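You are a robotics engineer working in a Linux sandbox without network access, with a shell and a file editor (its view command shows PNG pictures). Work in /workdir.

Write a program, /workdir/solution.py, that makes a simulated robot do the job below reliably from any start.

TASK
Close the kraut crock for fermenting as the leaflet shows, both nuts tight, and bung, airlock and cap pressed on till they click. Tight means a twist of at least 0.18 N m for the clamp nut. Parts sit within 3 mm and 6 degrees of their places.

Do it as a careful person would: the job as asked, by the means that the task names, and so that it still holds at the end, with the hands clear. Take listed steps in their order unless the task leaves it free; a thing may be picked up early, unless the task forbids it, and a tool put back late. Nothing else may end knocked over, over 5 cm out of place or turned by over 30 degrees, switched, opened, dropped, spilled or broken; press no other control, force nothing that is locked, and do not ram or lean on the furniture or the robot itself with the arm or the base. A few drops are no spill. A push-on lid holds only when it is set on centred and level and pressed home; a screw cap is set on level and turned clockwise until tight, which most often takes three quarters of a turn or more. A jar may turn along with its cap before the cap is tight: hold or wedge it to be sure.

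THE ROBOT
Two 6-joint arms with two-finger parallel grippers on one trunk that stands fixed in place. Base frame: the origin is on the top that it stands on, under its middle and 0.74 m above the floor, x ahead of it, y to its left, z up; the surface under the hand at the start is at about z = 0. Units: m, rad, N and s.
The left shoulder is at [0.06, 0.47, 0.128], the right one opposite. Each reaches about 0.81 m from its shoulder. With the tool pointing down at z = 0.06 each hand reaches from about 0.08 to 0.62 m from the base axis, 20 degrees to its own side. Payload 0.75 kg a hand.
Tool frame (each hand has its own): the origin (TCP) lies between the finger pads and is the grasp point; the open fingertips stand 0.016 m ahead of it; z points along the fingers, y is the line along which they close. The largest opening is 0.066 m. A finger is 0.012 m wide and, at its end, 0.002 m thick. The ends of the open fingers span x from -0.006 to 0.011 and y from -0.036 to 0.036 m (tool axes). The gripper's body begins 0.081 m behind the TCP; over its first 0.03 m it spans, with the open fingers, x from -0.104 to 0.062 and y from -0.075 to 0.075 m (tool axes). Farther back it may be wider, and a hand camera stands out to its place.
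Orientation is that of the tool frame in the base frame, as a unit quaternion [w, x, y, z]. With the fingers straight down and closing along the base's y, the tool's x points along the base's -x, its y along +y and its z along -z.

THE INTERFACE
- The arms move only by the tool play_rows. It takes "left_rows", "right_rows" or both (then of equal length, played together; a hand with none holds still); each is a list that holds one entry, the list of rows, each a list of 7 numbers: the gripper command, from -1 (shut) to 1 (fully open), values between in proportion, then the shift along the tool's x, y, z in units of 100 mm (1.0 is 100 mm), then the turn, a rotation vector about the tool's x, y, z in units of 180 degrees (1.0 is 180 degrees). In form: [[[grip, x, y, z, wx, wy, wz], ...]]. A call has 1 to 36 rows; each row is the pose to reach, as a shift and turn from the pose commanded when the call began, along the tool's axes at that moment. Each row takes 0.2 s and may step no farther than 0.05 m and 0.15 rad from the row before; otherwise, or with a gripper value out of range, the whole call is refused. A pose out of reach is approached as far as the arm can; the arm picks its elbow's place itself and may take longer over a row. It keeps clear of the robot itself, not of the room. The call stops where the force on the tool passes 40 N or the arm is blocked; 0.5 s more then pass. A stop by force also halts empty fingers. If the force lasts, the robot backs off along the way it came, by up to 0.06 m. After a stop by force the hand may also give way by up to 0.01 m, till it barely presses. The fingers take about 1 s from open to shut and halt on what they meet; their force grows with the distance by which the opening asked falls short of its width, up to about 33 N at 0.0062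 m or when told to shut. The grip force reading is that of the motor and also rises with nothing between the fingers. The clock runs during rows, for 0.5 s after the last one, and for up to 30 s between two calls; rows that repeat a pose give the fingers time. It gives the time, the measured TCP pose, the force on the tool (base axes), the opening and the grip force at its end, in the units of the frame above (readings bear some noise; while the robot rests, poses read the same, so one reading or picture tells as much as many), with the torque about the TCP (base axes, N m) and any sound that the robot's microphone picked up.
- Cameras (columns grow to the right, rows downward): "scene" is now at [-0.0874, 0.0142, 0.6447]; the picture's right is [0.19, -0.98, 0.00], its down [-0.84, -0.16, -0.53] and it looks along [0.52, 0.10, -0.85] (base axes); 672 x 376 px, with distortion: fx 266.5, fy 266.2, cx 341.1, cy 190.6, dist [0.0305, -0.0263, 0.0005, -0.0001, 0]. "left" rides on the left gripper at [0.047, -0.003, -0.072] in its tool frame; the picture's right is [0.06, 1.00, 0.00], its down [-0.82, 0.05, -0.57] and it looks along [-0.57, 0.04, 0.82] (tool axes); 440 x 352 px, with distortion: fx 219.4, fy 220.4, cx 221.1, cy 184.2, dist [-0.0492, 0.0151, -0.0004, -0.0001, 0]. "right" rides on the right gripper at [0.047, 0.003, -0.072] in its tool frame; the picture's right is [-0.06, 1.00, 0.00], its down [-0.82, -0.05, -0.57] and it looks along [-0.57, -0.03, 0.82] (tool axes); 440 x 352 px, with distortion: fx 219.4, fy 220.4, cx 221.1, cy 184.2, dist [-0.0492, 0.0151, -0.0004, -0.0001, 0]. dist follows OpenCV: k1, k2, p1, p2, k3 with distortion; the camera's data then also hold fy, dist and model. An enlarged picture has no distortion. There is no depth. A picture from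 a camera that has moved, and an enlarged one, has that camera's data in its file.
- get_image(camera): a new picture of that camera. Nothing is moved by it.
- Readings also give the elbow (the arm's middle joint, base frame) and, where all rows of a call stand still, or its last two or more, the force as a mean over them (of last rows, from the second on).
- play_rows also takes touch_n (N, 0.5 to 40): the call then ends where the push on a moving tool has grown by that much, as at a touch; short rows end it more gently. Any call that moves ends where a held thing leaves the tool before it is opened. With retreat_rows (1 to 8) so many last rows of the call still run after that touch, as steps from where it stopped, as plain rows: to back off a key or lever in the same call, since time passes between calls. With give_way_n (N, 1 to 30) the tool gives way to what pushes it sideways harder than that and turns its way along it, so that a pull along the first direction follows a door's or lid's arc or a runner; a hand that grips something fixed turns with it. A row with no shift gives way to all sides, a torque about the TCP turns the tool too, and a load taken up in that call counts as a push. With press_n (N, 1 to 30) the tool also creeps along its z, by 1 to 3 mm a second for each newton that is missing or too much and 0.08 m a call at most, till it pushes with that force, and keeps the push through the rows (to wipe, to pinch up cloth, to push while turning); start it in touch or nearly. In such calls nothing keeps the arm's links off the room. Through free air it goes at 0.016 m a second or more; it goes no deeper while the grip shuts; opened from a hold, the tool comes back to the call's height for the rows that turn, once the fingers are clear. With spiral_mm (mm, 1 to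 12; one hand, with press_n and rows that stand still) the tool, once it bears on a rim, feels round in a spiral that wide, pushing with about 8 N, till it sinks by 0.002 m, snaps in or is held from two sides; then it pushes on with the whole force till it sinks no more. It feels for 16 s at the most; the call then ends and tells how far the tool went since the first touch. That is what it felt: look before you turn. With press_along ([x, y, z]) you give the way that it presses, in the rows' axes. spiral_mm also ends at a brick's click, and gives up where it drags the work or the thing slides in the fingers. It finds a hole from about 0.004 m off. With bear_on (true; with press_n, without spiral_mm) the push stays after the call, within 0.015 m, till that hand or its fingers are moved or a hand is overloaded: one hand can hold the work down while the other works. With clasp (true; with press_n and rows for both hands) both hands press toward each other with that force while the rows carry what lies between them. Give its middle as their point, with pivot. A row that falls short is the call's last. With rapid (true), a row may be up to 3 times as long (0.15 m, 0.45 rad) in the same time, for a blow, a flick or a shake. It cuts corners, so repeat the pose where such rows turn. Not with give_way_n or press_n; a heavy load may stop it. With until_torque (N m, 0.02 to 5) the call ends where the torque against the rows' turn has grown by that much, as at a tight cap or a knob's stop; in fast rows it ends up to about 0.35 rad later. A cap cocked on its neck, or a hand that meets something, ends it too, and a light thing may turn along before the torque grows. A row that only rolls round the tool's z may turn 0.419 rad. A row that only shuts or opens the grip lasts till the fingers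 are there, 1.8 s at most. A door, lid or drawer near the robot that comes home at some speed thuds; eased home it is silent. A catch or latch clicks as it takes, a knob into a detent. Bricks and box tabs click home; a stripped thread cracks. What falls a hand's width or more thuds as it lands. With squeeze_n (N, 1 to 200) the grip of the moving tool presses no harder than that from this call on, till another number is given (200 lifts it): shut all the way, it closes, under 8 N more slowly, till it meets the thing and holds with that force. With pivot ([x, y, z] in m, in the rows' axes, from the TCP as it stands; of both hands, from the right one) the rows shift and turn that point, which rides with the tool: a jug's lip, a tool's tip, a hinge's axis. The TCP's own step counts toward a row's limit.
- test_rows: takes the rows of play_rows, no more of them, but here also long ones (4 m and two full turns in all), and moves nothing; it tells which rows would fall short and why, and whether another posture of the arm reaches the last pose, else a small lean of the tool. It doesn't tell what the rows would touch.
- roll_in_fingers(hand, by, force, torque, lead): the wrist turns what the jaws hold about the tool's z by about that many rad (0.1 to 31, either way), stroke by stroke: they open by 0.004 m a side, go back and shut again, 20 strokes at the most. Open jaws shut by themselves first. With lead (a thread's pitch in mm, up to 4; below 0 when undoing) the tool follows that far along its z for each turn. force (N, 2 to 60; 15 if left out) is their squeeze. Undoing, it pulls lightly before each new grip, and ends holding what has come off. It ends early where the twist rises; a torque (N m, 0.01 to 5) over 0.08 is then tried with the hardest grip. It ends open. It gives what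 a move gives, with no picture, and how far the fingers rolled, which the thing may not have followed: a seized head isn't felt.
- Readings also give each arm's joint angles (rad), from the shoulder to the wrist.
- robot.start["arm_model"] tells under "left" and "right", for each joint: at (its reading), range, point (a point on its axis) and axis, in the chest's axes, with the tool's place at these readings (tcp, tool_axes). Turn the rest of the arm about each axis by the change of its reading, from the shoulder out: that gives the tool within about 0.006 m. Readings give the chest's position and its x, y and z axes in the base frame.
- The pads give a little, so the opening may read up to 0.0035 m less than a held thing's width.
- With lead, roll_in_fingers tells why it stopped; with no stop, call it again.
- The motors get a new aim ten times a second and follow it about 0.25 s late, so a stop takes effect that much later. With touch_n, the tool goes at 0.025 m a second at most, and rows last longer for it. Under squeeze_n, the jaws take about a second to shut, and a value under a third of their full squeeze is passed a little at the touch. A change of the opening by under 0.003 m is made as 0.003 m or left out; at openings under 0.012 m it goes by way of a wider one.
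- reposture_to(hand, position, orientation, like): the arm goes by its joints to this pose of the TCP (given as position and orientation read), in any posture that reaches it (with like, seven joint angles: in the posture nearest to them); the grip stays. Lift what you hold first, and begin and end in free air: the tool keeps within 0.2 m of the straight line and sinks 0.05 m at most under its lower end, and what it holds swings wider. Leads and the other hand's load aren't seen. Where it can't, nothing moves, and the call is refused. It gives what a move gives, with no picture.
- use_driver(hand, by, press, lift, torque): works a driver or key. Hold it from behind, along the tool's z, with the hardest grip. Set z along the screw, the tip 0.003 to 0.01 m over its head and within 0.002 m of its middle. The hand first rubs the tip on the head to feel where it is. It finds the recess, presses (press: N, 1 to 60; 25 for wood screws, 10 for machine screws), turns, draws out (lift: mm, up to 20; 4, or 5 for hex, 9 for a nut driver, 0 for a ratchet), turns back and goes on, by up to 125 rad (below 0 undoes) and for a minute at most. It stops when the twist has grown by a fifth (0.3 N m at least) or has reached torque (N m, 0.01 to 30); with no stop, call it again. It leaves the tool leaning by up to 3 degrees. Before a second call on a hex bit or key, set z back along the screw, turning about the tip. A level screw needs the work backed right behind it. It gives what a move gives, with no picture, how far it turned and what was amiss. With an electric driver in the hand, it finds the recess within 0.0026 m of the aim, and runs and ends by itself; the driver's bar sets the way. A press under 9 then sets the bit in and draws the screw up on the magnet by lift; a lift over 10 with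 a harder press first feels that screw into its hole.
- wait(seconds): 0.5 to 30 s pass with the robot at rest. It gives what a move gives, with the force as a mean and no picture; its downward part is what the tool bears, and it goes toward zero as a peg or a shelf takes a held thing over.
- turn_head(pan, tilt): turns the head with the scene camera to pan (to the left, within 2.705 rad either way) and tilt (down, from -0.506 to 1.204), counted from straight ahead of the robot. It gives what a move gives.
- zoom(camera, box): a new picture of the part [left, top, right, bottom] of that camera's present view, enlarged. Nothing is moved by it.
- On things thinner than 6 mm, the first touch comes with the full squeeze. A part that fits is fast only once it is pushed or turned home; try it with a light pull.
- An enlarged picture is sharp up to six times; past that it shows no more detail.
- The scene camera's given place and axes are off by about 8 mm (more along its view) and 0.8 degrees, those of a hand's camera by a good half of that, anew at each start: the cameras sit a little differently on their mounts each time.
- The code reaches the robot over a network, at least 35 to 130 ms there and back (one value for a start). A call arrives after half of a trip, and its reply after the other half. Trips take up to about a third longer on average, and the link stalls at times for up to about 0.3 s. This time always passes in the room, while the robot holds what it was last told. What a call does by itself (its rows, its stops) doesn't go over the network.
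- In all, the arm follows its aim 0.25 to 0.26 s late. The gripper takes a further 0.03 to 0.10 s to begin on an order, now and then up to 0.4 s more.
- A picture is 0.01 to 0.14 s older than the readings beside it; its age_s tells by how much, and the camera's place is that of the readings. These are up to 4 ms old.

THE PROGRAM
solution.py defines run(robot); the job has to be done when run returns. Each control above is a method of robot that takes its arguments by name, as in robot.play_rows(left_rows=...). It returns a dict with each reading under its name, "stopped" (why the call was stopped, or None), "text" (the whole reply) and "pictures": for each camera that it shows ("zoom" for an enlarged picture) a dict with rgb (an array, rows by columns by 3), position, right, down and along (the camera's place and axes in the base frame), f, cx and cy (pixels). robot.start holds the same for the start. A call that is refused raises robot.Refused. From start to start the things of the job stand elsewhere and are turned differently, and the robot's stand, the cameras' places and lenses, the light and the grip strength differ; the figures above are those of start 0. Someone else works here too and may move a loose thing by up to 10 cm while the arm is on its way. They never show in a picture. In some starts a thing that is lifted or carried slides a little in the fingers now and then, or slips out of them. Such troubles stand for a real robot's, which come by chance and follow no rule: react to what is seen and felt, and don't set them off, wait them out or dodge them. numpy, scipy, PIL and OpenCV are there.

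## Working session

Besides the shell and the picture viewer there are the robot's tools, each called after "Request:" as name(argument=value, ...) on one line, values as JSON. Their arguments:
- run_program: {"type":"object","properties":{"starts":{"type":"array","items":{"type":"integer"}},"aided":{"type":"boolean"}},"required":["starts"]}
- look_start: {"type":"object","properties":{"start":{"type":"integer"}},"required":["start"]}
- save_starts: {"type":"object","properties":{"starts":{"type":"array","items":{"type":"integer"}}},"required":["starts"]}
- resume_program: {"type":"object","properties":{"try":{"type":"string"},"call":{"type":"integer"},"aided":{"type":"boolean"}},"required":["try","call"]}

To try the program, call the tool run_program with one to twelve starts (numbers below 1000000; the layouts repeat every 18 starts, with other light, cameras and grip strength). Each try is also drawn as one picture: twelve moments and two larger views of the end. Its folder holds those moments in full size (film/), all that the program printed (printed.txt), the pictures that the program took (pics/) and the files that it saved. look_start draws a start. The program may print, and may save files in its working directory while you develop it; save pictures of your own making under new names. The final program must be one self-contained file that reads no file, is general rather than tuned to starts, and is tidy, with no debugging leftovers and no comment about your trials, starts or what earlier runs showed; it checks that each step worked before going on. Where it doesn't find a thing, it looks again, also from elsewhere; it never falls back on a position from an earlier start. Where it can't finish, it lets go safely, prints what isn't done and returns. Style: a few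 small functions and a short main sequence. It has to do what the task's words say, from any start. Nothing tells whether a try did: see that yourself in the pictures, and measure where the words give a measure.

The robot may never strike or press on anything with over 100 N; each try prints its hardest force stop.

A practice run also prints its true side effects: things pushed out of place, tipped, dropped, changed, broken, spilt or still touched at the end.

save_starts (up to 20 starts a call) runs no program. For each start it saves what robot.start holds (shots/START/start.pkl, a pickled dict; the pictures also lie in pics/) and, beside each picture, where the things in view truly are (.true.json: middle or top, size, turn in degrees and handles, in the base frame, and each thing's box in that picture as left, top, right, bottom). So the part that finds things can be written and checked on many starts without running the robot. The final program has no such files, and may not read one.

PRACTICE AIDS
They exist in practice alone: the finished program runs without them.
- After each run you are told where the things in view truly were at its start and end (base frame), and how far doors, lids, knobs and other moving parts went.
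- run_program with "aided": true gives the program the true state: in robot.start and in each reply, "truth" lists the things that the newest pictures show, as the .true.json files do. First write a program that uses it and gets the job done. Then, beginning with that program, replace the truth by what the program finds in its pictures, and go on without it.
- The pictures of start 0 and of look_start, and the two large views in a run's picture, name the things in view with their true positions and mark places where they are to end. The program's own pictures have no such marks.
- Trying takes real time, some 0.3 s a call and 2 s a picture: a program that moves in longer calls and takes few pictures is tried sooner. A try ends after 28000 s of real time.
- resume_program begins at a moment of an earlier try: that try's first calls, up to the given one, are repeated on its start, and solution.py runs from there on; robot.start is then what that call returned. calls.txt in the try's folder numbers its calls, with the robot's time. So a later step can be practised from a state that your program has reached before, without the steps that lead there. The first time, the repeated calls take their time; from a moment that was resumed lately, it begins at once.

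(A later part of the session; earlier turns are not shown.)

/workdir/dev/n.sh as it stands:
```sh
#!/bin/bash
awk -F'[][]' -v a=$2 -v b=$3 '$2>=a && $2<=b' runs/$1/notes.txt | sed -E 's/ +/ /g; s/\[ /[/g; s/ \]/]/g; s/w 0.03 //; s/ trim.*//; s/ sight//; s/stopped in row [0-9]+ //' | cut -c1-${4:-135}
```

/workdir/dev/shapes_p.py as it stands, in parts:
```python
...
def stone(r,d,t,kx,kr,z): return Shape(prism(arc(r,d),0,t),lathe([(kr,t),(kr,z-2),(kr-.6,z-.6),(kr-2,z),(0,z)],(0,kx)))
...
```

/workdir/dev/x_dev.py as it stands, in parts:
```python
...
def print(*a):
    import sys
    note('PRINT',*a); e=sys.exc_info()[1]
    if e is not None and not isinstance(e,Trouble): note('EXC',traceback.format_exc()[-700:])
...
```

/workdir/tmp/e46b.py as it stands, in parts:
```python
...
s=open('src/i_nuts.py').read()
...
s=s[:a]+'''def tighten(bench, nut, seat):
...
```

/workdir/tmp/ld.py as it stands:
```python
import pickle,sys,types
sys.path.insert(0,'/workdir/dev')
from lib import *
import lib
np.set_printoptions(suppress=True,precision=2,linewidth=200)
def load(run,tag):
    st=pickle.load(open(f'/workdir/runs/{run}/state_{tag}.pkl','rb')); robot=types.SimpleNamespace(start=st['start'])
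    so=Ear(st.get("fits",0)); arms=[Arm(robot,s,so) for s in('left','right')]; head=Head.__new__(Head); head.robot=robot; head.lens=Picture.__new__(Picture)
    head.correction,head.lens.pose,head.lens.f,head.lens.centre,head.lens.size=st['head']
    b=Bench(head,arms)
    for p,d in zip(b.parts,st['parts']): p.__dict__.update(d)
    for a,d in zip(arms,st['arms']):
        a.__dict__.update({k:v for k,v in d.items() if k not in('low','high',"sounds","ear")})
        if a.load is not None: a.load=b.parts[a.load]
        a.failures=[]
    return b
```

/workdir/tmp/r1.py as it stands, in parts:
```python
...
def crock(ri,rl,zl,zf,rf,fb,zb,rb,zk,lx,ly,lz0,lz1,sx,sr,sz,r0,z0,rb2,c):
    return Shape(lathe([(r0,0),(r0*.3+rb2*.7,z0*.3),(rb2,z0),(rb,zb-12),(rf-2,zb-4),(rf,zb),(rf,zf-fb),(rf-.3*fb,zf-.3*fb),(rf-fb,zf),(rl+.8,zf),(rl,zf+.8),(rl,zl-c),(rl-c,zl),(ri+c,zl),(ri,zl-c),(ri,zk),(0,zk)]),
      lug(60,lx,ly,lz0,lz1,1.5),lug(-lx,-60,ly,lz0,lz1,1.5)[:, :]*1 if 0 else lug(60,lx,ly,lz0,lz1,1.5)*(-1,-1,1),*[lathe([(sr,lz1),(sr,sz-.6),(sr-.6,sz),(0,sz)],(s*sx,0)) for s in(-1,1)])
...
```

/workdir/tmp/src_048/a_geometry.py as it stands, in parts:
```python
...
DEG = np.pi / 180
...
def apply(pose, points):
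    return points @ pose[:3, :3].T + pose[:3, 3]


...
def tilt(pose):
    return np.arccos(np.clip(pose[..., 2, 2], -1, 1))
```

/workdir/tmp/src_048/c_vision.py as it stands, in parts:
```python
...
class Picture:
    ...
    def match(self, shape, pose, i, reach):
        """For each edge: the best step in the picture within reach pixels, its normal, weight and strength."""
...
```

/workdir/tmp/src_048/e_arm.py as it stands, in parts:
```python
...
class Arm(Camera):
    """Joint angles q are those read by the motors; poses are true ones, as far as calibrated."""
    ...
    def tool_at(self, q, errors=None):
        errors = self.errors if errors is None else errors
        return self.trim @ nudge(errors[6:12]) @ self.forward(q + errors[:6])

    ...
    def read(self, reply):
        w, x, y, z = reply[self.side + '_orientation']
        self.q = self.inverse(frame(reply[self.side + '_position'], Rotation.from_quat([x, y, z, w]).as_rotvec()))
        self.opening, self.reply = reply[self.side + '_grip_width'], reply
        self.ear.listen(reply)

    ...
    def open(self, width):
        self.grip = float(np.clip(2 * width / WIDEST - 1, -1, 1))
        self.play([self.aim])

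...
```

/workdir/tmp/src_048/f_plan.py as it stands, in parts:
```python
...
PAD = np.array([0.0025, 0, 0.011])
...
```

```bash
cd /workdir && dev/n.sh 048_start178 100 480 | grep -v picked | cut -c1-90; for s in $(seq 168 179); do echo "$s $(awk '/saved grid/{print p} {p=$0}' runs/048_start$s/notes.txt | sed -E 's/.*own [^ ]+ //; s/trim.*//' | tr -s ' ') | $(awk '/saved (stone1|stone2|chk1|chk2)/{print p} {p=$0}' runs/048_start$s/notes.txt | sed -E 's/.*own [^ ]+ //; s/mis.*//' | tr -s ' ' | tr '\n' ' ')"; done
```

```text
[127] grid r 0.71 0.73 own 0.89/0.81 [2.3 -2.1 159.2] mis [3.1 65.6 0.1]
[131] grid r 0.74 0.75 own 0.94/0.89 [-0. -0.1 144.5] mis [0.1 50.9 0.3]
[139] grid r 0.75 0.8 own 0.96/0.93 [0.6 0.3 131.1] mis [0.7 37.5 0.2]
[142] grid r 0.71 0.78 own 0.92/1.00 [1.2 -0.1 108.3] mis [1.2 14.7 0.8]
[151] grid r 0.61 0.75 own 0.96/0.88 [0.6 -0.1 93.6] mis [0.6 -0. 0.4]
[157] grid r 0.73 0.78 own 0.89/0.95 [0.8 -0.3 94.1] mis [0.8 0.5 0.3]
[157] == saved grid 267 s cpu 38
[214] stone r 0.55 0.75 own 0.76/0.85 [1. 28.6 148.7] mis [1.4 55. 0.7]
[217] stone r 0.57 0.81 own 0.78/1.00 [-0.2 30. 145.1] mis [0.5 51.5 0.6]
[223] stone r 0.56 0.78 own 0.83/0.84 [0. 30.2 127.7] mis [0.6 34. 0.3]
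[226] stone r 0.63 0.71 own 0.87/0.00 [0.8 29.5 108.1] mis [0.8 14.4 0.5]
[237] stone r 0.65 0.76 own 0.73/0.46 [1.4 29.5 94.7] mis [1.4 1.1 0.4]
[239] stone r 0.63 0.74 own 0.53/0.31 [1.3 29.6 94.6] mis [1.3 1. 0.7]
[250] stone r 0.61 0.76 own 0.72/0.31 [1.3 29.4 95.] mis [1.3 1.3 0.7]
[252] stone r 0.62 0.72 own 0.61/0.31 [1.4 29.3 95.] mis [1.4 1.3 0.6]
[262] stone r 0.57 0.75 own 0.57/0.31 [1.3 29.1 94.7] mis [1.4 1. 1.]
[264] stone r 0.58 0.74 own 0.44/0.31 [1.3 28.9 94.7] mis [1.5 1. 0.9]
[271] stone r 0.58 0.77 own 0.47/0.31 [0.7 29.6 95.2] mis [0.7 1.5 0.6]
[277] stone r 0.47 0.74 own 0.72/0.15 [1.2 32.4 93.3] mis [3.1 -0.3 0.4]
[277] PRINT trying again: the stone does not sit right
[293] stone r 0.55 0.77 own 0.96/0.64 [1.6 29.6 94.7] mis [1.6 1.1 0.8]
[293] == saved stone1 448 s cpu 64
[359] stone r 0.55 0.8 own 0.72/0.95 [0.9 -32.2 152.3] mis [2.8 58.6 1.]
[362] stone r 0.54 0.76 own 0.75/0.93 [0.6 -28.6 142.6] mis [1.2 48.9 0.4]
[371] stone r 0.54 0.78 own 0.72/0.92 [-0.7 -29.3 124.8] mis [0.7 31.2 1.1]
[374] stone r 0.64 0.76 own 1.00/0.80 [0.5 -29.7 101.3] mis [0.5 7.7 0.6]
[386] stone r 0.65 0.74 own 1.00/0.93 [-0.2 -29.9 94.4] mis [0.4 0.8 1.]
[392] stone r 0.59 0.77 own 0.93/0.85 [0.5 -30.5 93.6] mis [1.1 -0. 0.6]
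[392] == saved stone2 575 s cpu 79
[406] stone r 0.69 0.8 own 0.90/0.93 [1.2 28.4 94.1] mis [1.6 0.5 0.6]
[406] == saved chk1 592 s cpu 82
[420] stone r 0.62 0.8 own 0.87/0.83 [0.5 -30.7 93.5] mis [1.2 -0.1 0.3]
[420] == saved chk2 613 s cpu 86
168 [ 0.4 -0.7 94.5] mis [0.8 0.9 0.4]  | [-0.1 29.6 94.4]  [ -0.4 -30.5 93.5]  [-0.3 29.4 94.3]  [ -0.2 -30.3 93.6]  
169 [ 0.5 0. 94.3] mis [0.5 0.7 0.6]  | [ 0.2 29.3 94. ]  [ 1. -29.9 94.4]  [ 0.4 29.3 93.9]  [ 1. -29.9 94. ]  
170 [ 1.6 -1. 94. ] mis [1.9 0.4 0.4]  | [ 0.1 29.3 94.8]  [ 0.8 -30.6 94.1]  [-0.3 30.8 94.2]  [ 0.6 -30.9 93.7]  
171 [-0.8 0.2 94. ] mis [0.8 0.4 0.2]  | [-0.5 28.3 93.7]  [ 0.3 -30.4 94.2]  [-0.6 28.4 94.2]  [ 0.5 -30.4 94. ]  
172 [-0.1 -0.3 93.8] mis [0.3 0.2 0.4]  | [-0.8 29.1 93.5]  [ 0.8 -27.8 93.7]  [-0.4 29. 94.3]  [ 1.2 -27.5 93.9]  
173 [-0.4 0.5 94.7] mis [0.6 1.1 0.8]  | [-0. 30.2 94.1]  [ -0.4 -30.7 94.3]  [ 0.3 30. 94.5]  [ -0.3 -31. 94.3]  
174 [-0.1 -0.1 94.1] mis [0.1 0.5 0.2]  | [ 0.3 30.2 94. ]  [ -0.2 -28.8 93.3]  [-0.5 30.3 94.6]  [ -0.2 -28.9 94. ]  
175 [-0.8 -0.4 94.2] mis [0.9 0.6 0.3]  | [-0.7 29.3 94.1]  [ -1.1 -30.6 94.4]  [-0.9 28.9 93.8]  [ -1.4 -31.4 93.5]  
176 [-0.3 -0.8 93.8] mis [0.8 0.2 0.1]  | [ 0.2 29.6 93.9]  [ 1.3 -29.8 93.8]  [ 0. 29.4 93.4]  [ 1.4 -29.5 94.8]  
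177 [-1.7 -1.7 94.7] mis [2.4 1.1 0.1]  | [ 1. 29.8 94.3]  [ 0.8 -30.4 93.4]  [ 0.6 30.5 93.6]  [ 0.8 -30. 93.8]  
178 [ 0.8 -0.3 94.1] mis [0.8 0.5 0.3]  | [ 1.6 29.6 94.7]  [ 0.5 -30.5 93.6]  [ 1.2 28.4 94.1]  [ 0.5 -30.7 93.5]  
179 [-1.3 -0.6 94.2] mis [1.5 0.6 0.5]  | [-0.6 29.1 94.3]  [ -1.1 -31.3 94.3]  [-1. 28.5 93.8]  [ -1.2 -31.6 93.9]  
```

View /workdir/runs/048_start178/film.png

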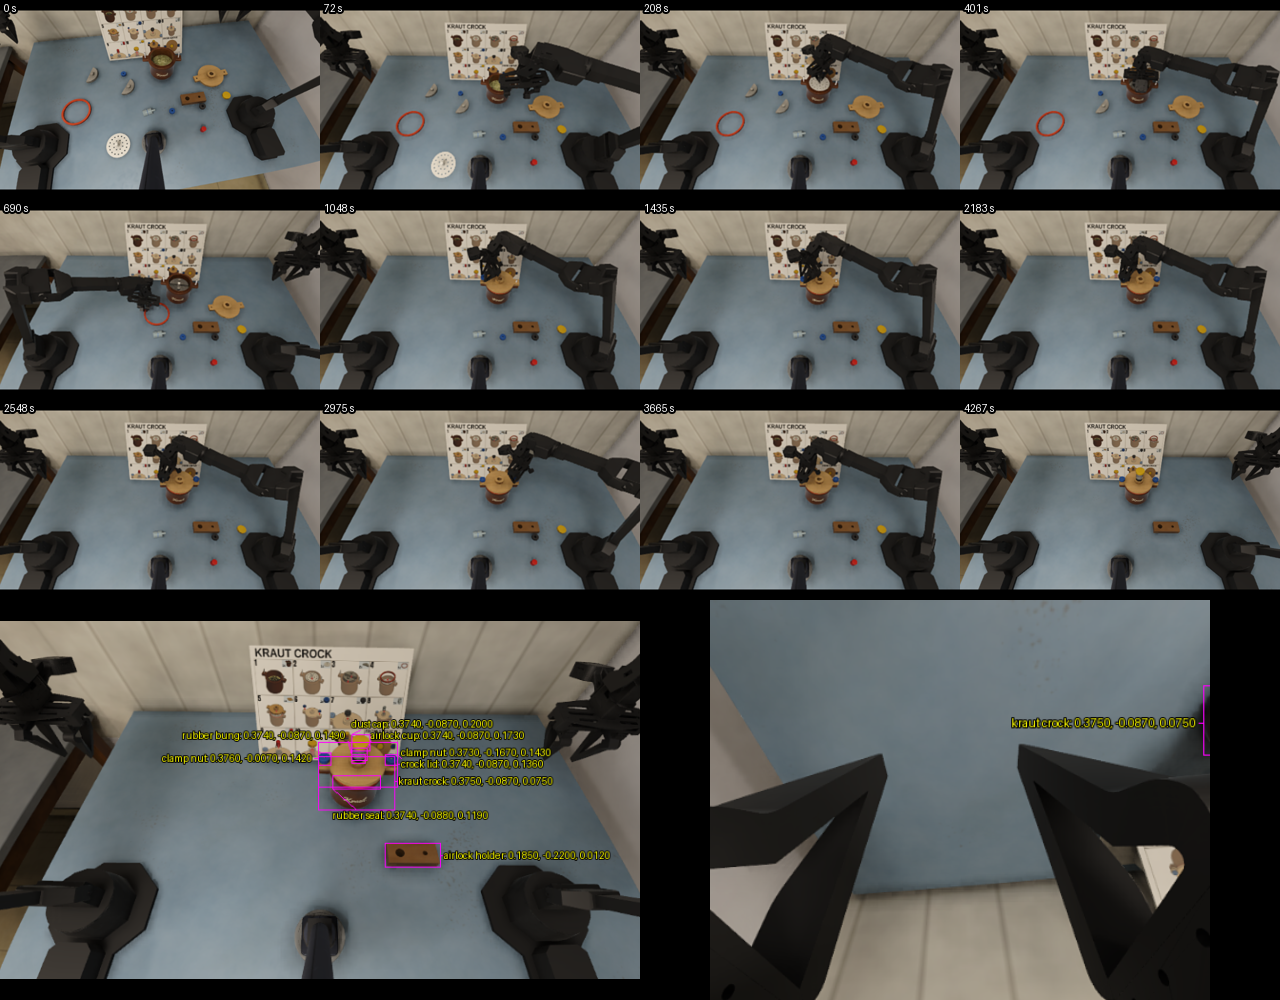

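```bash
cd /workdir && cat > tmp/st1.py <<'E'
import sys,re,glob,os; sys.path.insert(0,'tmp')
from ld import *
np.set_printoptions(precision=1)
rows=[]
for d in sorted(glob.glob('runs/04[0468]_start*')):
    N=open(d+'/notes.txt').read().split('\n'); M=[m for m in pickle.load(open(d+'/log.pkl','rb'))['moves'] if 'side' in m]
    cp=load(os.path.basename(d),'stone1').crock.pose
    S=[(int(m[1]),np.array(m[2].split(),float)) for m in (re.match(r'\[(\d+)\]  sight stone.*own \S+ \[([^\]]*)\]',l) for l in N) if m]
    for (c0,p0),(c1,p1) in zip(S,S[1:]):
        mm=[m for m in M if c0<m['call']<c1]
        if p0[2]<97 and p1[2]<97 and len(mm)==4 and c1-c0==6:
            prev=[m for m in M if m['call']<c0][-1]; s=prev['side']
            a=Arm.__new__(Arm); a=load(os.path.basename(d),'ready').arms[s=='right']
            pos=[apply(a.tool_at(m['q']),PAD) for m in [prev]+mm]; R=cp[:3,:3].T
            ty=R@prev['tool'][:3,1]
            print(d[5:],s[0],'held',p0[:2]-(0,29.6*np.sign(p0[1])),'moved',(p1-p0)[:2],'| relax',R@(pos[1]-pos[0])*1e3,'open',R@(pos[2]-pos[1])*1e3,'lift',R@(pos[3]-pos[2])*1e3,'ty',ty[:2],'lean %.0f'%(180-tilt(prev['tool'])/DEG))
E
python3 tmp/st1.py
```

```text
040_start109 l held [-0.7  0.1] moved [0.1 0.3] | relax [-0.2 -0.1  0.1] open [-0.   0.   0.2] lift [ 0.3  1.4 46.4] ty [ 1.  -0.2] lean 10
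040_start109 l held [-0.5 -0.2] moved [ 0.  -0.4] | relax [0.2 0.4 0.1] open [-0.1 -0.   0.3] lift [-1.1 -0.5 43.9] ty [ 0.9 -0.5] lean 19
040_start110 l held [-0.2 -0.5] moved [ 0.1 -0.1] | relax [-0.3  0.4 -0.2] open [0.4 0.2 0.3] lift [ 1.9  1.3 44.6] ty [-0.2  1. ] lean 1
040_start110 l held [0.2 0.6] moved [-0.6  0. ] | relax [-0.1  0.2  0.2] open [-0.8 -0.6 -0. ] lift [ 1.   0.5 47.8] ty [-1.  0.] lean 9
040_start111 l held [-0.5  0. ] moved [0.5 0.2] | relax [ 0.1  0.2 -0.1] open [-0.6 -0.5 -0.7] lift [-0.3  1.2 46.1] ty [ 0.9 -0.3] lean 9
040_start111 l held [-0.3 -0.8] moved [-0.1 -0.5] | relax [-0.2 -0.1 -0. ] open [-0.5 -0.6  0.1] lift [-0.6  0.4 46.5] ty [1.  0.2] lean 20
040_start113 r held [-0.2 -0.1] moved [ 0.2 -1. ] | relax [-0.3 -0.5  2.2] open [0.2 1.6 0.7] lift [-0.1 -0.7 51.4] ty [ 0.6 -0.8] lean 19
040_start113 r held [-0.1 -0.3] moved [-0.6  0.9] | relax [-0.7  0.1  0.6] open [0.6 2.1 1.3] lift [-0.8 -0.9 49. ] ty [-0.2 -1. ] lean 21
040_start114 l held [-0.2 -0.5] moved [-0.1 -1.6] | relax [-0.2 -0.1  0.1] open [ 0.1 -0.1  0.2] lift [-0.5  0.9 46.5] ty [ 0.9 -0.3] lean 19
040_start115 l held [-0.2 -0.7] moved [0.4 0.4] | relax [0.1 0.  0.2] open [-0.   0.   0.1] lift [-1.6  1.4 44.2] ty [ 1.  -0.2] lean 9
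040_start115 l held [-0.2  0.1] moved [-0.4  0.6] | relax [ 0.1 -0.   0. ] open [0.  0.  0.1] lift [-1.5  1.8 43.3] ty [-1.  0.] lean 1
040_start116 r held [-0.4  0.4] moved [-0.7  0.2] | relax [-0.5  0.2  0.2] open [-0.4 -0.4  0.2] lift [-2.1  1.4 47. ] ty [-0.9 -0.5] lean 1
040_start116 r held [ 0.6 -0.3] moved [ 0.6 -0.6] | relax [ 0.3 -0.4  0.2] open [-0.1 -0.2  0.3] lift [-1.1 -0.1 45.5] ty [-0.9 -0.4] lean 10
040_start116 r held [ 0.9 -0.8] moved [1.3 3.2] | relax [-0.1 -0.2  0.1] open [-0.5 -0.3  0.1] lift [-0.6  0.3 45.9] ty [-1. -0.] lean 0
040_start117 l held [0.4 0.4] moved [1.  3.6] | relax [0.6 0.7 0.3] open [-0.2 -0.1  0.2] lift [ 0.6  0.6 46.3] ty [-1.  0.] lean 1
040_start117 l held [-0.6 -0.6] moved [ 0.  -0.3] | relax [-0.2 -0.1 -0.2] open [-0.2  0.1  0.1] lift [ 0.5  0.7 44.3] ty [-0.9 -0.3] lean 9
040_start117 l held [-0.  -0.6] moved [-0.4  0.5] | relax [ 0.1  0.1 -0. ] open [-0.1 -0.1  0.2] lift [ 0.9  0.5 43. ] ty [ 1. -0.] lean 2
040_start121 l held [0.4 0.1] moved [ 0.2 -0.3] | relax [-0.1 -0.3  0.3] open [-0.1 -0.1  0.2] lift [-0.1 -0.3 47.4] ty [ 0.9 -0.3] lean 10
040_start121 l held [-0.5 -0.3] moved [-0.7 -0.5] | relax [-0.3 -0.3  0.2] open [-0.2  0.1  0.1] lift [-0.2  0.8 49.4] ty [-0.9  0.5] lean 9
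040_start122 l held [ 0.2 -0.3] moved [-0.2  0. ] | relax [ 0.1 -0.1  0.1] open [ 1.4 -0.2  0.1] lift [-0.   0.6 46.6] ty [ 1.  -0.2] lean 21
040_start122 r held [-0.3  0.5] moved [-0.2 -0.1] | relax [ 0.   0.1 -0. ] open [ 0.5 -0.3 -0.6] lift [-2.  -1.1 43.9] ty [ 0.9 -0.3] lean 9
040_start123 r held [-0.7  0.9] moved [ 0.7 -0.1] | relax [ 0.1 -0.1  0.1] open [ 0.8 -0.5 -0.1] lift [-0.7  0.7 45.6] ty [ 0.2 -1. ] lean 11
040_start123 r held [ 1.  -0.4] moved [-0.1 -0.1] | relax [ 0.  -0.1  0.1] open [ 0.  -0.1  0.3] lift [ 0.7  0.4 47.8] ty [0.9 0.5] lean 19
040_start124 r held [ 0.5 -0.6] moved [0.2 3.2] | relax [ 0.1  0.  -0. ] open [-0.1 -0.   0.2] lift [-1.2  0.9 45.1] ty [-1. -0.] lean 0
040_start124 r held [ 0.3 -0.7] moved [ 0.4 -0.4] | relax [ 0.1 -0.2 -0. ] open [ 0.3  1.6 -0.1] lift [-0.4  0.1 44.9] ty [ 0.7 -0.8] lean 1
044_start126 l held [ 0.3 -0.2] moved [-1.   4.1] | relax [0.1 0.2 0.2] open [-0.  -0.   0.1] lift [ 1.   0.4 45.2] ty [-1.  -0.2] lean 11
044_start126 l held [0.1 0.2] moved [-0.5  0.2] | relax [-0.1 -0.1  0.1] open [-0.1 -0.   0.1] lift [ 0.5  1.1 43.1] ty [-1. -0.] lean 2
044_start129 l held [-0.4 -0.1] moved [-0.3 -0.2] | relax [-0.1 -0.   0.1] open [-0.4 -0.5  0.1] lift [ 1.4  1.6 45.3] ty [1. 0.] lean 1
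044_start129 l held [-0.3 -0.3] moved [-0.5 -0.4] | relax [-0.2 -0.2 -0.2] open [0.3 0.1 0.3] lift [ 1.   0.  46.1] ty [-0.9  0.3] lean 9
044_start129 l held [0.4 0.2] moved [-0.8  2.8] | relax [-0.1 -0.1 -0.1] open [0.  0.  0.2] lift [ 0.5  0.8 49.3] ty [-1.  0.] lean 1
044_start130 l held [-0.5  0.6] moved [-0.3  4.9] | relax [-0.3  0.2  0.2] open [-0.   0.1  0.1] lift [ 1.8 -1.3 41.6] ty [-1. -0.] lean 9
044_start130 l held [-0.4 -0.2] moved [-0.6 -0.1] | relax [-0.4  0.1  0.1] open [-0.6 -0.6  0.3] lift [ 1.2 -1.7 45.2] ty [1. 0.] lean 9
044_start131 r held [0.6 1. ] moved [1. 0.] | relax [0.8 0.2 0.6] open [0.5 0.1 0.2] lift [-0.5  0.2 50. ] ty [ 0.9 -0.3] lean 29
044_start131 r held [0.1 0.6] moved [1.7 1.9] | relax [1.1 1.  0.4] open [0.1 0.5 0.4] lift [-0.4  0.1 49.2] ty [-0.2 -1. ] lean 21
044_start131 r held [0.3 0.5] moved [0.  1.3] | relax [1.1 0.3 0.2] open [-0.6  0.3 -0.1] lift [-1.6  0.8 48.4] ty [ 0.9 -0.3] lean 20
044_start131 r held [0.3 0.2] moved [0.7 0.4] | relax [ 0.8  0.6 -0.3] open [-1.4  1.  -0. ] lift [-0.8 -0.2 46.6] ty [ 0.6 -0.8] lean 19
044_start132 l held [-0.2 -0.3] moved [0.3 0.3] | relax [-0.1 -0.1  0. ] open [-0.1 -0.   0.1] lift [ 0.1  0.3 45.1] ty [-1.   0.2] lean 8
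044_start132 l held [ 0.2 -0.1] moved [-0.2 -0.7] | relax [-0.4 -0.3  0. ] open [-0.  -0.   0.2] lift [-0.1 -0.2 49.7] ty [ 0.9 -0.5] lean 19
044_start134 r held [0.9 0. ] moved [0.4 2.7] | relax [ 0.1 -0.2  0. ] open [ 0.3 -0.1  0.1] lift [-0.1  0.3 48.9] ty [-1.  0.] lean 2
044_start134 r held [ 0.6 -0.8] moved [ 2.1 -4.8] | relax [ 0.5 -0.6  1.4] open [ 0.1 -0.4  0.1] lift [-0.4  0.3 43.7] ty [0.9 0.5] lean 10
044_start134 r held [0.7 0.1] moved [ 0.6 -2. ] | relax [ 1.2 -0.6 -0.1] open [0.2 0.2 0. ] lift [-0.7 -0.1 43.4] ty [ 1.  -0.2] lean 19
044_start136 l held [0.9 0.2] moved [0.  2.7] | relax [-0.   0.   0.1] open [ 0.1  0.1 -0. ] lift [ 0.5 -0.  47.2] ty [-1. -0.] lean 1
044_start136 l held [-0.5  0.1] moved [-0.1 -0.6] | relax [-0.3 -0.   0.2] open [-0.1 -0.4  0.2] lift [ 0.1  0.4 42. ] ty [ 1. -0.] lean 9
044_start136 l held [0.4 0.1] moved [-1.  -0.3] | relax [-0.6  0.2  0.1] open [ 0.7 -0.   0.2] lift [ 0.2 -0.1 44. ] ty [-1.  -0.2] lean 9
044_start137 l held [ 0.2 -0.5] moved [-0.9  0.7] | relax [-0.4  0.2  0.1] open [-0.3  0.5  0.1] lift [ 1.3  0.8 44.6] ty [-0. -1.] lean 2
044_start137 l held [-0.1  0.2] moved [ 2.8 -2.5] | relax [ 0.8  0.9 -0.2] open [-0.2  0.  -0.1] lift [ 1.5  1.4 49.1] ty [1. 0.] lean 1
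044_start137 l held [0.4 0.5] moved [ 0.2 -0.4] | relax [ 0.  -0.2  0.2] open [ 0.1 -0.2  0.1] lift [ 0.5  0.6 44.6] ty [-1. -0.] lean 1
044_start138 l held [-0.3  0.2] moved [ 0.3 -0.5] | relax [-0.   0.2  0.3] open [ 0.  -0.1  0.2] lift [ 0.7 -0.3 46.5] ty [ 1.  -0.1] lean 1
044_start138 l held [-0.6  0.4] moved [ 1.2 -4.6] | relax [-0.4  0.2  0.2] open [-0.3  0.4 -1.1] lift [ 0.9 -0.6 44.7] ty [1.  0.2] lean 10
044_start139 l held [-0.4 -0.6] moved [-0.3 -0.6] | relax [-0.3  0.2 -0. ] open [-0.3 -0.3  0.1] lift [ 0.7 -0.2 46.2] ty [0.2 1. ] lean 10
044_start139 l held [0.1 0.5] moved [-0.5 -0.3] | relax [-0.2  0.2  0.5] open [-0.1 -0.4  0.4] lift [ 1.   0.2 45.3] ty [ 0.9 -0.5] lean 19
044_start142 r held [0.5 0.4] moved [-0.2  0.3] | relax [ 0.  -0.1 -0.4] open [-0.1 -0.   0.1] lift [-0.7  1.6 45.9] ty [1. 0.] lean 10
044_start142 r held [ 0.3 -1.1] moved [ 0.2 -0.2] | relax [ 0.1 -0.2 -0. ] open [-0.1  0.1 -0.1] lift [-0.2 -0.2 46.6] ty [-1. -0.] lean 9
044_start143 l held [-0.6 -0.6] moved [0.1 0.1] | relax [ 0.2 -0.   0.3] open [ 0.1 -0.1  0.1] lift [ 0.7  0.2 48.2] ty [1. 0.] lean 1
044_start143 l held [-0.7  0. ] moved [0.  0.5] | relax [-0.2  0.1  0. ] open [-0.4 -1.   0.3] lift [ 0.6  0.1 46.2] ty [ 0.8 -0.6] lean 9
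046_start156 l held [-0.8  0.3] moved [ 0.2 -0.2] | relax [-0.2  0.2  0.1] open [0.1 0.  0.1] lift [ 0.1 -0.6 46.2] ty [ 1. -0.] lean 1
046_start156 l held [-0.2  0.3] moved [ 0.  -1.8] | relax [-0.2  0.4  0.1] open [-0.4  0.6  0.1] lift [ 0.3 -0.1 45.6] ty [1. 0.] lean 0
046_start156 l held [-0.6  0.4] moved [2.8 0.1] | relax [-0.2  0.2 -0. ] open [-0.   0.1  0.2] lift [ 1.   0.7 45.9] ty [-1.  0.] lean 1
046_start157 l held [-0.2 -0.9] moved [-0.3  6.5] | relax [0.3 0.2 0.2] open [-0.3 -1.1 -0.6] lift [ 0.3  0.3 44.5] ty [ 0.9 -0.3] lean 10
046_start157 l held [-0.1 -0.9] moved [0.2 0.4] | relax [-0.1 -0.1  0.2] open [-0.  -0.   0.1] lift [-0.2 -1.  45.1] ty [0.9 0.4] lean 10
046_start157 l held [ 0.2 -1. ] moved [-1.3 -0.7] | relax [-0.6 -0.8  0.4] open [-0.1 -0.  -0.4] lift [ 0.6 -0.4 48.7] ty [ 0.7 -0.7] lean 8
046_start158 r held [-0.1  0.4] moved [1.4 0.6] | relax [0.9 0.6 0.3] open [-1.1 -0.8  0.2] lift [-0.4 -0.6 44.5] ty [ 0.9 -0.5] lean 10
046_start158 r held [-0.3 -0.1] moved [ 0.4 -0.7] | relax [ 0.2 -0.2 -0. ] open [ 0.2 -0.1  0. ] lift [-1.  -2.1 45.4] ty [ 1. -0.] lean 10
046_start159 l held [-0.7 -0.6] moved [ 0.5 -0.5] | relax [ 0.  -0.1 -0.4] open [ 0.7 -1.   0.3] lift [-0.1  0.1 43.8] ty [ 1.  -0.2] lean 20
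046_start159 r held [ 1.  -0.6] moved [ 0.9 -0.8] | relax [ 0.6 -0.5 -0.1] open [0.1 0.2 0. ] lift [-0.7  0.7 42.7] ty [0.9 0.5] lean 19
046_start160 r held [ 0.1 -0.2] moved [0.  3.8] | relax [-0.3  0.2 -0. ] open [-0.5 -0.4  0.2] lift [-0.6  0.5 46.4] ty [-1. -0.] lean 1
046_start160 r held [ 0.7 -0.2] moved [ 0.3 -0.2] | relax [ 0.1 -0.1 -0.2] open [-0.1  0.1  0. ] lift [-1.1  0.2 44.3] ty [-1. -0.] lean 10
046_start161 l held [-0.4  1.1] moved [ 0.  -0.4] | relax [-0.2 -0.1  0.1] open [-0.4 -0.  -0.1] lift [ 0.8  0.4 46.2] ty [0.2 1. ] lean 1
046_start161 l held [ 0.1 -0.6] moved [-0.2  0.4] | relax [-0.1  0.1 -0.1] open [-0.3 -0.6  0.1] lift [ 0.6  0.  47.8] ty [ 0.8 -0.6] lean 10
046_start162 l held [-0.5 -0.1] moved [-0.2  0.9] | relax [-0.2 -0.4  0.2] open [-0.   0.1  0.1] lift [ 1.1  0.1 44.4] ty [-1. -0.] lean 0
046_start162 l held [-0.7 -0.6] moved [ 0.  -0.6] | relax [-0.2 -0.3  0.2] open [ 0.  -0.1  0.2] lift [ 0.6  0.7 45.1] ty [-1. -0.] lean 9
046_start163 l held [ 0.1 -0.7] moved [-0.4  1.1] | relax [0.1 0.8 0.3] open [-0.1 -0.1  0.3] lift [ 2.1  2.  45.7] ty [1. 0.] lean 10
046_start163 l held [-0.2 -0.5] moved [-0.1 -0.8] | relax [-0.3  0.   1.6] open [-0.3 -0.7  1. ] lift [ 0.8  1.6 45.4] ty [ 0.9 -0.3] lean 20
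046_start164 l held [-0.1 -0.5] moved [0.2 3.9] | relax [-0.4  0.2  0. ] open [-0.2  0.2  0.4] lift [ 0.5  0.9 46.5] ty [-1. -0.] lean 0
046_start164 l held [ 0.1 -0.6] moved [1.  1.2] | relax [0.9 0.9 0.5] open [-0.6 -0.3  0.2] lift [ 1.8  1.5 48.2] ty [-1.  0.] lean 8
046_start164 l held [-0.5 -0.2] moved [-0.5  0.1] | relax [-0.2 -0.1  0. ] open [ 0.5 -0.9  0.1] lift [ 0.6  0.2 42.6] ty [1. 0.] lean 2
046_start165 l held [-0.1  0.2] moved [ 0.  -0.3] | relax [-0.4 -0.4 -0.3] open [0.1 0.  0.2] lift [ 1.2  1.7 48.7] ty [1. 0.] lean 0
046_start165 l held [0.3 0.2] moved [-0.3 -1.5] | relax [-0.4 -0.4 -0.2] open [ 0.1 -0.1 -0.8] lift [ 0.   1.5 45. ] ty [1. 0.] lean 19
046_start165 l held [-0.   0.5] moved [-0.1  0.7] | relax [0.1 0.4 2.6] open [-0.6 -0.4  0.5] lift [ 0.7  1.4 48.8] ty [1. 0.] lean 9
046_start166 l held [-0.3 -0.3] moved [-0.6  1. ] | relax [-0.3  0.2  0.2] open [0.9 0.9 0.3] lift [ 1.4 -0.4 43.7] ty [-1.  0.] lean 9
046_start166 l held [ 0.1 -0.1] moved [-0.1 -3. ] | relax [ 0.4 -0.3  0.2] open [-0.2 -0.2  0.2] lift [ 0.5 -1.2 45.2] ty [ 1. -0.] lean 1
046_start167 r held [-0.1  0.3] moved [-0.4 -0.1] | relax [-0.2  0.2 -0. ] open [-0.1  0.5  0.3] lift [-0.8 -0.2 39. ] ty [ 0.9 -0.3] lean 29
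046_start167 r held [ 0.7 -0.1] moved [0.4 0. ] | relax [0.5 0.1 0.1] open [-0.1  3.   0.4] lift [-1.6  0.2 45.8] ty [-0.  1.] lean 20
048_start168 l held [-0.6 -1.1] moved [0.5 1.1] | relax [-0.2  0.   0.4] open [-0.5 -0.1  0.4] lift [ 0.6  1.  47.8] ty [-1.   0.2] lean 10
048_start168 l held [ 0.2 -0.3] moved [-0.6 -0.6] | relax [-0.2 -0.2  0.1] open [-0.1  0.2 -2.3] lift [ 1.1  1.  42.6] ty [ 0.9 -0.5] lean 16
048_start169 l held [-0.1 -0.7] moved [-0.8  4.7] | relax [0.  0.  0.1] open [ 0.1 -0.1  0.2] lift [-1.1  1.8 44.8] ty [-1.  0.] lean 9
048_start169 l held [ 0.8 -0.3] moved [0.2 0. ] | relax [ 0.2 -0.1  0.2] open [ 0.2 -0.2 -0.1] lift [-0.9  1.  45.7] ty [-1.  0.] lean 1
048_start170 r held [ 0.1 -0.2] moved [ 0.  -0.1] | relax [-0.  -0.1 -0. ] open [ 0.4 -0.4 -0.5] lift [-1.1  0.9 46.1] ty [ 0.2 -1. ] lean 0
048_start170 r held [ 0.4 -0.8] moved [ 0.4 -0.2] | relax [ 0.1 -0.1 -0. ] open [-0.1 -0.1  0.1] lift [-1.7  0.5 44.3] ty [-0.9 -0.4] lean 10
048_start171 l held [-0.3 -0.5] moved [-0.2 -0.8] | relax [-0.1 -0.2 -0.1] open [ 0.6 -0.3  0.2] lift [ 0.5  0.5 45.7] ty [1. 0.] lean 1
048_start171 l held [ 0.3 -0.4] moved [ 0.  -0.4] | relax [-0.1 -0.  -0.1] open [ 0.2 -0.2  0. ] lift [ 0.4  0.1 45.7] ty [-1.  -0.2] lean 9
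048_start172 l held [-0.7  0.3] moved [-0.1 -0.8] | relax [-0.3 -0.1  0.3] open [0.1 0.  0.5] lift [-0.2 -0.1 46.6] ty [-1.  0.] lean 0
048_start172 l held [-0.6 -0.7] moved [-0.8 -6.1] | relax [-0.1 -0.   0.2] open [-0.  -0.4  0.2] lift [ 2.5  0.3 45.8] ty [ 1. -0.] lean 9
048_start172 l held [-1.1  0.4] moved [2.4 2. ] | relax [-0.4  0.2  0.6] open [-0.7  0.   0.4] lift [-0.1 -0.1 46.6] ty [-0.6 -0.8] lean 9
048_start173 l held [0.4 0.7] moved [-0.4 -0.1] | relax [-0.2  0.   0.2] open [ 0.3 -0.1 -0.5] lift [ 0.3  0.7 46.6] ty [ 1. -0.] lean 9
048_start173 l held [0.1 0. ] moved [1.9 1.4] | relax [-0.5 -0.4  0.1] open [-0.5 -0.8 -0.1] lift [ 0.4  0.6 46.4] ty [-0.6 -0.8] lean 9
048_start173 l held [ 0.1 -0.3] moved [-0.5 -0.8] | relax [-0.2 -0.   0.2] open [-0.  -0.2  0.3] lift [ 0.8  0.2 47.8] ty [1. 0.] lean 9
048_start173 l held [0.4 0.2] moved [-0.1  0.2] | relax [ 0.1 -0.1  0.3] open [ 0.  -0.4  0.1] lift [ 1.5 -0.1 45.9] ty [1. 0.] lean 9
048_start174 l held [0.3 0.5] moved [0.  0.1] | relax [-0.3  0.2  0. ] open [ 0.  -0.   0.1] lift [ 1.5  0.  44.2] ty [ 1. -0.] lean 9
048_start174 l held [-0.9  0.6] moved [0.7 0.2] | relax [ 0.4 -0.5 -0.1] open [-0.4  0.2  0.9] lift [ 0.1 -0.4 46.2] ty [ 0.1 -1. ] lean 2
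048_start174 l held [-0.2 -0.1] moved [-0.3  0.8] | relax [-0.4  0.3 -0.1] open [ 0.1 -0.7 -0.2] lift [ 0.9 -0.7 44.4] ty [-1.  0.] lean 19
048_start175 l held [-0.5 -0.4] moved [-0.2  0.1] | relax [-0.   0.1  0.1] open [-0.1 -0.1  0.1] lift [ 1.8 -0.6 48.1] ty [0.6 0.8] lean 9
048_start175 l held [-0.5 -0.9] moved [-0.6 -0.1] | relax [-0.2 -0.1  0. ] open [0.2 0.3 0.2] lift [ 0.3  0.3 46.5] ty [-0.9  0.5] lean 8
048_start176 r held [ 0.1 -0.2] moved [0.1 0.2] | relax [0.  0.2 0. ] open [-0.1  0.4  0.2] lift [-1.1 -0.2 45.7] ty [ 0.9 -0.5] lean 9
048_start176 r held [ 0.3 -0.1] moved [ 1.  -0.1] | relax [ 0.2  0.2 -0.1] open [ 0.1 -0.3  0.1] lift [-0.9 -1.3 46.4] ty [ 1.  -0.2] lean 10
048_start177 r held [0.3 0.7] moved [ 0.7 -0.5] | relax [-0.1 -0.1  0.3] open [ 0.1 -0.1  0.2] lift [-2.   0.1 49.8] ty [ 0.2 -1. ] lean 10
048_start177 r held [ 0.6 -0.4] moved [ 0.2 -0.4] | relax [ 0.1 -0.1  0.1] open [0.1 0.  0.1] lift [-1.1  0.5 45.1] ty [0.9 0.5] lean 19
048_start178 r held [0.7 0. ] moved [0.5 2.8] | relax [ 0.2 -0.2 -0.3] open [-0.2 -0.2  0.1] lift [ 0.2  0.5 46.3] ty [-1. -0.] lean 1
048_start178 r held [-0.2 -0.3] moved [ 0.7 -0.6] | relax [ 0.1 -0.2 -0. ] open [-0.   0.   0.1] lift [-0.8  1.  44.2] ty [ 1. -0.] lean 1
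048_start179 l held [-0.  -0.5] moved [-0.6  0. ] | relax [-0.3 -0.1  0. ] open [0.  0.  0.1] lift [ 0.9  0.5 46.3] ty [1. 0.] lean 1
048_start179 l held [-0.4 -0.5] moved [-0.7 -1.2] | relax [-0.8 -1.   0. ] open [0.2 0.1 0.1] lift [ 0.9  0.4 46. ] ty [-0.9  0.5] lean 9
```

```bash
cd /workdir && cat dev/z.py; cat src/c_vision.py; python3 dev/z.py 048 3 480 55 169:176:0 169:191:0 172:298:0 178:277:0 178:293:0 178:406:0
```

```text
"""z.py run cols size radius_mm start:call[r]:n ... crops round first body"""
import sys; sys.path.insert(0,'/workdir/dev')
from v import *
run=sys.argv[1]; cols,H,R=int(sys.argv[2]),int(sys.argv[3]),float(sys.argv[4]); ims=[]
for spec in sys.argv[5:]:
    s,c,raw,n=re.match(r'(\d+):(\d+)(r?):?(-?\d*)',spec).groups(); es=[e for e in ent(f'{run}_start{s}') if e['call']==int(c)]
    for e in ([es[int(n)]] if n else es):
        p=repic(e['pic']); uv,z=p.pixels(e['poses'][0],SHAPES[e['kinds'][0]].middle); r=R*MM*p.f/float(z); k=H/2/r
        M=np.array([[k,0,H/2-k*uv[0]],[0,k,H/2-k*uv[1]]])
        im=cv2.warpAffine((255*(p.rgb[...,::-1]/255.)**.65).astype(np.uint8),M,(H,H),flags=cv2.INTER_CUBIC)
        if not raw:
            B=[(SHAPES[a],T) for a,T in zip(e['kinds'],e['poses'])]; D=p.depths(B)
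            for j,(sh,T) in enumerate(B):
                for u,v in p.pixels(T,sh.points[p.visible(sh,T,D)])[0]@M[:,:2].T+M[:,2]: cv2.circle(im,(int(u*8),int(v*8)),8,(0,255,0) if j else (255,0,255),-1,cv2.LINE_AA,3)
        cv2.putText(im,spec,(3,14),0,.45,(0,255,255),1,cv2.LINE_AA); ims.append(im)
sheet(ims,cols)
# ---------------------------------------------------------------- fitting shapes to pictures

def camera_pose(shot):
    axes = Rotation.from_matrix(np.array([shot['right'], shot['down'], shot['along']]).T)
    return frame(shot['position'], axes.as_rotvec())


class Picture:
    def __init__(self, shot, pose):
        self.pose, self.rgb = pose, shot['rgb']
        self.f, self.centre = shot['f'], np.array([shot['cx'], shot['cy']])
        self.size = np.array(self.rgb.shape[1::-1])
        lab = cv2.cvtColor(self.rgb.astype(np.float32) / 255, cv2.COLOR_RGB2Lab)
        self.lab = cv2.GaussianBlur(lab, (0, 0), 0.6) * np.float32([1, 1.5, 1.5])
        self.screen, self.tints = np.full(self.rgb.shape[:2], 9, np.float32), None

    def pixels(self, pose, points):
        seen = apply(inv(self.pose) @ pose, points)
        return self.centre + self.f * seen[..., :2] / np.maximum(seen[..., 2:], 0.005), seen[..., 2]

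    def on_level(self, pixels, height):
        rays = np.concatenate([(pixels - self.centre) / self.f, np.ones_like(pixels[..., :1])], -1) @ self.pose[:3, :3].T
        return self.pose[:3, 3] + rays * (height - self.pose[2, 3]) / np.minimum(rays[..., 2:], -0.01)

    def depths(self, bodies):
        """Depth map of (shape, pose) pairs."""
        depth, outlines, ranges = np.full_like(self.screen, 9), [np.zeros((0, 4, 2))], [[]]
        for shape, pose in bodies:
            eye = (inv(pose) @ self.pose)[:3, 3]
            uv, z = self.pixels(pose, shape.quads[(shape.normals * (eye - shape.quads[:, 0])).sum(1) > 0])
            shown = (z.min(1) > 0.005) & (uv.max(1) > 0).all(1) & (uv.min(1) < self.size).all(1)
            outlines.append(uv[shown])
            ranges.append(z[shown].mean(1))
        outlines, ranges = np.rint(np.vstack(outlines) * 8).astype(np.int32), np.concatenate(ranges)
        for i in np.argsort(-ranges):
            cv2.fillConvexPoly(depth, outlines[i], ranges[i], 8, 3)
        return depth

    def hide_behind(self, bodies, margin=4):
        self.screen = np.minimum(self.screen, cv2.erode(self.depths(bodies), np.ones((2 * margin + 1,) * 2)))

    def with_hidden(self, bodies):
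        """A copy in which what lies behind the bodies is left out."""
        picture = copy.copy(self)
        picture.hide_behind(bodies, 2)
        return picture

    def visible(self, shape, pose, depth):
        """Indices of the shape's edges that should show."""
        front = (shape.sides * ((inv(pose) @ self.pose)[:3, 3] - shape.points)[:, None]).sum(2) > 0
        uv, z = self.pixels(pose, shape.points)
        edge = (front[:, 0] != front[:, 1]) | (shape.sharp & front.all(1))
        i = np.flatnonzero(edge & (z > 0.01) & (uv > 4).all(1) & (uv < self.size - 5).all(1))
        u, v = np.rint(uv[i]).astype(int).T
        return i[z[i] < np.minimum(cv2.dilate(depth, np.ones((3, 3))), self.screen)[v, u] + 0.004]

    def edges(self, shape, pose, i):
        """Middles, directions and weights (by length) of edges in the picture."""
        uv = self.pixels(pose, shape.points[i])[0]
        along = (self.pixels(pose, shape.points[i] + shape.along[i] / 10)[0] - uv) * 10
        return uv, unit(along), np.minimum(norm(along) / 5, 2)

    def match(self, shape, pose, i, reach):
        """For each edge: the best step in the picture within reach pixels, its normal, weight and strength."""
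        uv, along, length = self.edges(shape, pose, i)
        if not len(i):
            return uv, along, length, length
        across, offsets = along[:, ::-1] * (1, -1), np.arange(-2 * reach - 3, 2 * reach + 4) / 2
        profile = sum(sample(self.lab, (uv + k * along)[:, None] + offsets[:, None] * across[:, None])
                      for k in (-1.5, 0, 1.5)) / 3
        steps = norm(profile[:, 2:] - profile[:, :-2])
        a, b, c, offsets = steps[:, :-2], steps[:, 1:-1], steps[:, 2:], offsets[2:-2]
        peaks = b * (b > a) * (b >= c)
        best = np.arange(len(i)), np.argmax(peaks * np.exp(-(offsets / reach) ** 2), 1)
        offset = offsets[best[1]] + np.clip((a - c) / np.minimum(a - 2 * b + c, -1e-6), -1, 1)[best] / 4
        return uv + offset[:, None] * across, across, length, peaks[best] ** 2 / (peaks[best] ** 2 + 25)


def sample(image, uv):
    return cv2.remap(image, uv.astype(np.float32), None, cv2.INTER_LINEAR, borderMode=cv2.BORDER_REPLICATE)


@dataclass
class Fit:
    x: np.ndarray
    covariance: np.ndarray
    matched: np.ndarray
    expected: np.ndarray

    def quality(self, bodies=slice(None)):
        """Share of the visible edges that were found."""
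        return self.matched[bodies].sum() / max(self.expected[bodies].sum(), 10)


def fit(pictures, scene, sigma, reaches=(8, 5, 3, 2, 2), start=None):
    """Finds the x (prior: 0 +- sigma) for which scene(x), one list of (shape, pose) a picture, fits best."""
    x = np.zeros(len(sigma)) if start is None else start
    for reach in reaches:
        found = []
        for picture, bodies in zip(pictures, scene(x)):
            depth = picture.depths(bodies)
            for shape, pose in bodies:
                i = picture.visible(shape, pose, depth)
                found.append((picture, i, *picture.match(shape, pose, i, reach)))

        def misfit(y):
            return np.concatenate([((picture.pixels(pose, shape.points[i])[0] - uv) * across).sum(1)
                                   for (shape, pose), (picture, i, uv, across, *_)
                                   in zip(itertools.chain(*scene(y)), found)])

        length, strength = (np.concatenate([f[k] for f in found]) for k in (4, 5))
        before = misfit(x)
        slopes = np.stack([(misfit(x + step / 1000) - before) * 1000 for step in np.diag(sigma)], 1)
        after = before
        for scale in np.maximum(0.35, reach / 3 * 0.75 ** np.arange(8)):
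            weight = length * strength / (1 + (after / scale) ** 2) ** 2 / (1 + scale ** 2)
            covariance = inv(slopes.T @ (weight[:, None] * slopes) + np.eye(len(x)))
            step = -covariance @ (slopes.T @ (weight * before) + x / sigma)
            after = before + slopes @ step
        x = x + step * sigma
    body = np.repeat(np.arange(len(found)), [len(f[1]) for f in found])
    matched, expected = (np.bincount(body, length * hit, len(found)) for hit in ((abs(after) < 1) & (strength > 0.2), 1))
    return Fit(x, covariance * np.outer(sigma, sigma), matched, expected)


def search(picture, scenes, reach):
    """Slides each list of (shape, pose) up to reach pixels across the picture; gives the best one's index and shift."""
    step = max(1.0, reach / 14)
    lab = cv2.GaussianBlur(picture.lab, (0, 0), step * 0.7)
    gx, gy = (cv2.Sobel(lab, -1, *d) * step for d in ((1, 0), (0, 1)))
    steps = np.array([norm(gx * np.sin(a) - gy * np.cos(a)) for a in np.arange(12) * np.pi / 12])
    steps = (steps - np.roll(steps, 6, 0)) / (steps + 30) * (picture.screen > 0.12)
    steps = np.pad(steps, [(0, 0)] + [(int(reach) + 2,) * 2] * 2)
    offsets = np.arange(-reach, reach + 0.1, step)
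    shifts, scores = np.stack(np.meshgrid(offsets, offsets), -1).reshape(-1, 1, 2), []
    for bodies in scenes:
        depth = picture.depths(bodies)
        edges = [picture.edges(shape, pose, picture.visible(shape, pose, depth)) for shape, pose in bodies]
        uv, along, length = (np.concatenate(column) for column in zip(*edges))
        some = slice(None, None, len(uv) // 400 + 1)
        u, v = np.rint(uv[some] + shifts + int(reach) + 2).astype(int).transpose(2, 0, 1)
        bins = np.rint(np.arctan2(along[some, 1], along[some, 0]) * 12 / np.pi).astype(int) % 12
        scores.append(steps[bins, v, u] @ length[some] / (length[some].sum() + 10))
    best, shift = np.unravel_index(np.argmax(scores), np.shape(scores))
    return best, shifts[shift, 0]


def measure(picture, scenes, basis, reach, sigma):
    """Fits the likeliest list of (shape, pose) as one body that lies up to reach metres aside.

    It shifts along and turns about the axes of basis. Gives the new poses and the fit's quality.
    """
    def fitted(bodies, start):
        def scene(x):
            return [[(shape, basis @ nudge(x) @ inv(basis) @ pose) for shape, pose in bodies]]

        result = fit([picture], scene, sigma, (10, 8, 5, 3, 2, 2) if start.any() else (6, 4, 3, 2, 2), start)
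        return [pose for _, pose in scene(result.x)[0]], result.quality()

    uv, distance = picture.pixels(basis, np.eye(4, 3, -1) * MM)
    best, shift = search(picture, scenes, reach * picture.f / distance[0])
    slopes = (uv[1:] - uv[0]).T / MM * sigma[:3]
    start = np.r_[sigma[:3] * (shift @ inv(slopes @ slopes.T + np.eye(2)) @ slopes), 0, 0, 0]
    return max(fitted(scenes[0], np.zeros(6)), fitted(scenes[best], start), key=lambda found: found[1])


def measure_one(picture, shape, poses, reach, sigma, basis=None):
    basis = frame(apply(poses[0], shape.middle)) if basis is None else basis
    (pose,), quality = measure(picture, [[(shape, pose)] for pose in poses], basis, reach, sigma)
    return pose, quality


class Camera:
    """Subclasses give lens (a whole picture), viewpoint and shoot(box)."""

    def whole(self):
        return self.shoot([0, 0, *self.lens.size.tolist()])

    def close_up(self, point, radius):
        x, y, z = apply(inv(self.viewpoint), point)
        z, size = max(z, 0.01), self.lens.size
        height = np.clip(2.4 * self.lens.f * max(radius, 0.04) / z + 8, size[1] / 6, size[1])
        half = size * height / size[1] / 2
        centre = np.clip(self.lens.centre + self.lens.f * np.array([x, y]) / z, half, size - half)
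        return self.shoot(np.r_[centre - half, centre + half].round(1).tolist())


class Head(Camera):
    def __init__(self, robot):
        self.robot, self.correction = robot, np.eye(4)
        robot.turn_head(pan=0.0, tilt=1.0)
        shot = robot.get_image(camera='scene')['pictures']['scene']
        self.lens = Picture(shot, camera_pose(shot))

    @property
    def viewpoint(self):
        return self.correction @ self.lens.pose

    def shoot(self, box):
        shot = self.robot.zoom(camera='scene', box=box)['pictures']['zoom']
        return Picture(shot, self.correction @ camera_pose(shot))

    def overview(self):
        return [self.shoot((np.tile(self.lens.size, 2) * (x, y, x + 0.54, y + 0.54)).round().tolist())
                for x in (0.0, 0.46) for y in (0.08, 0.46)]
```

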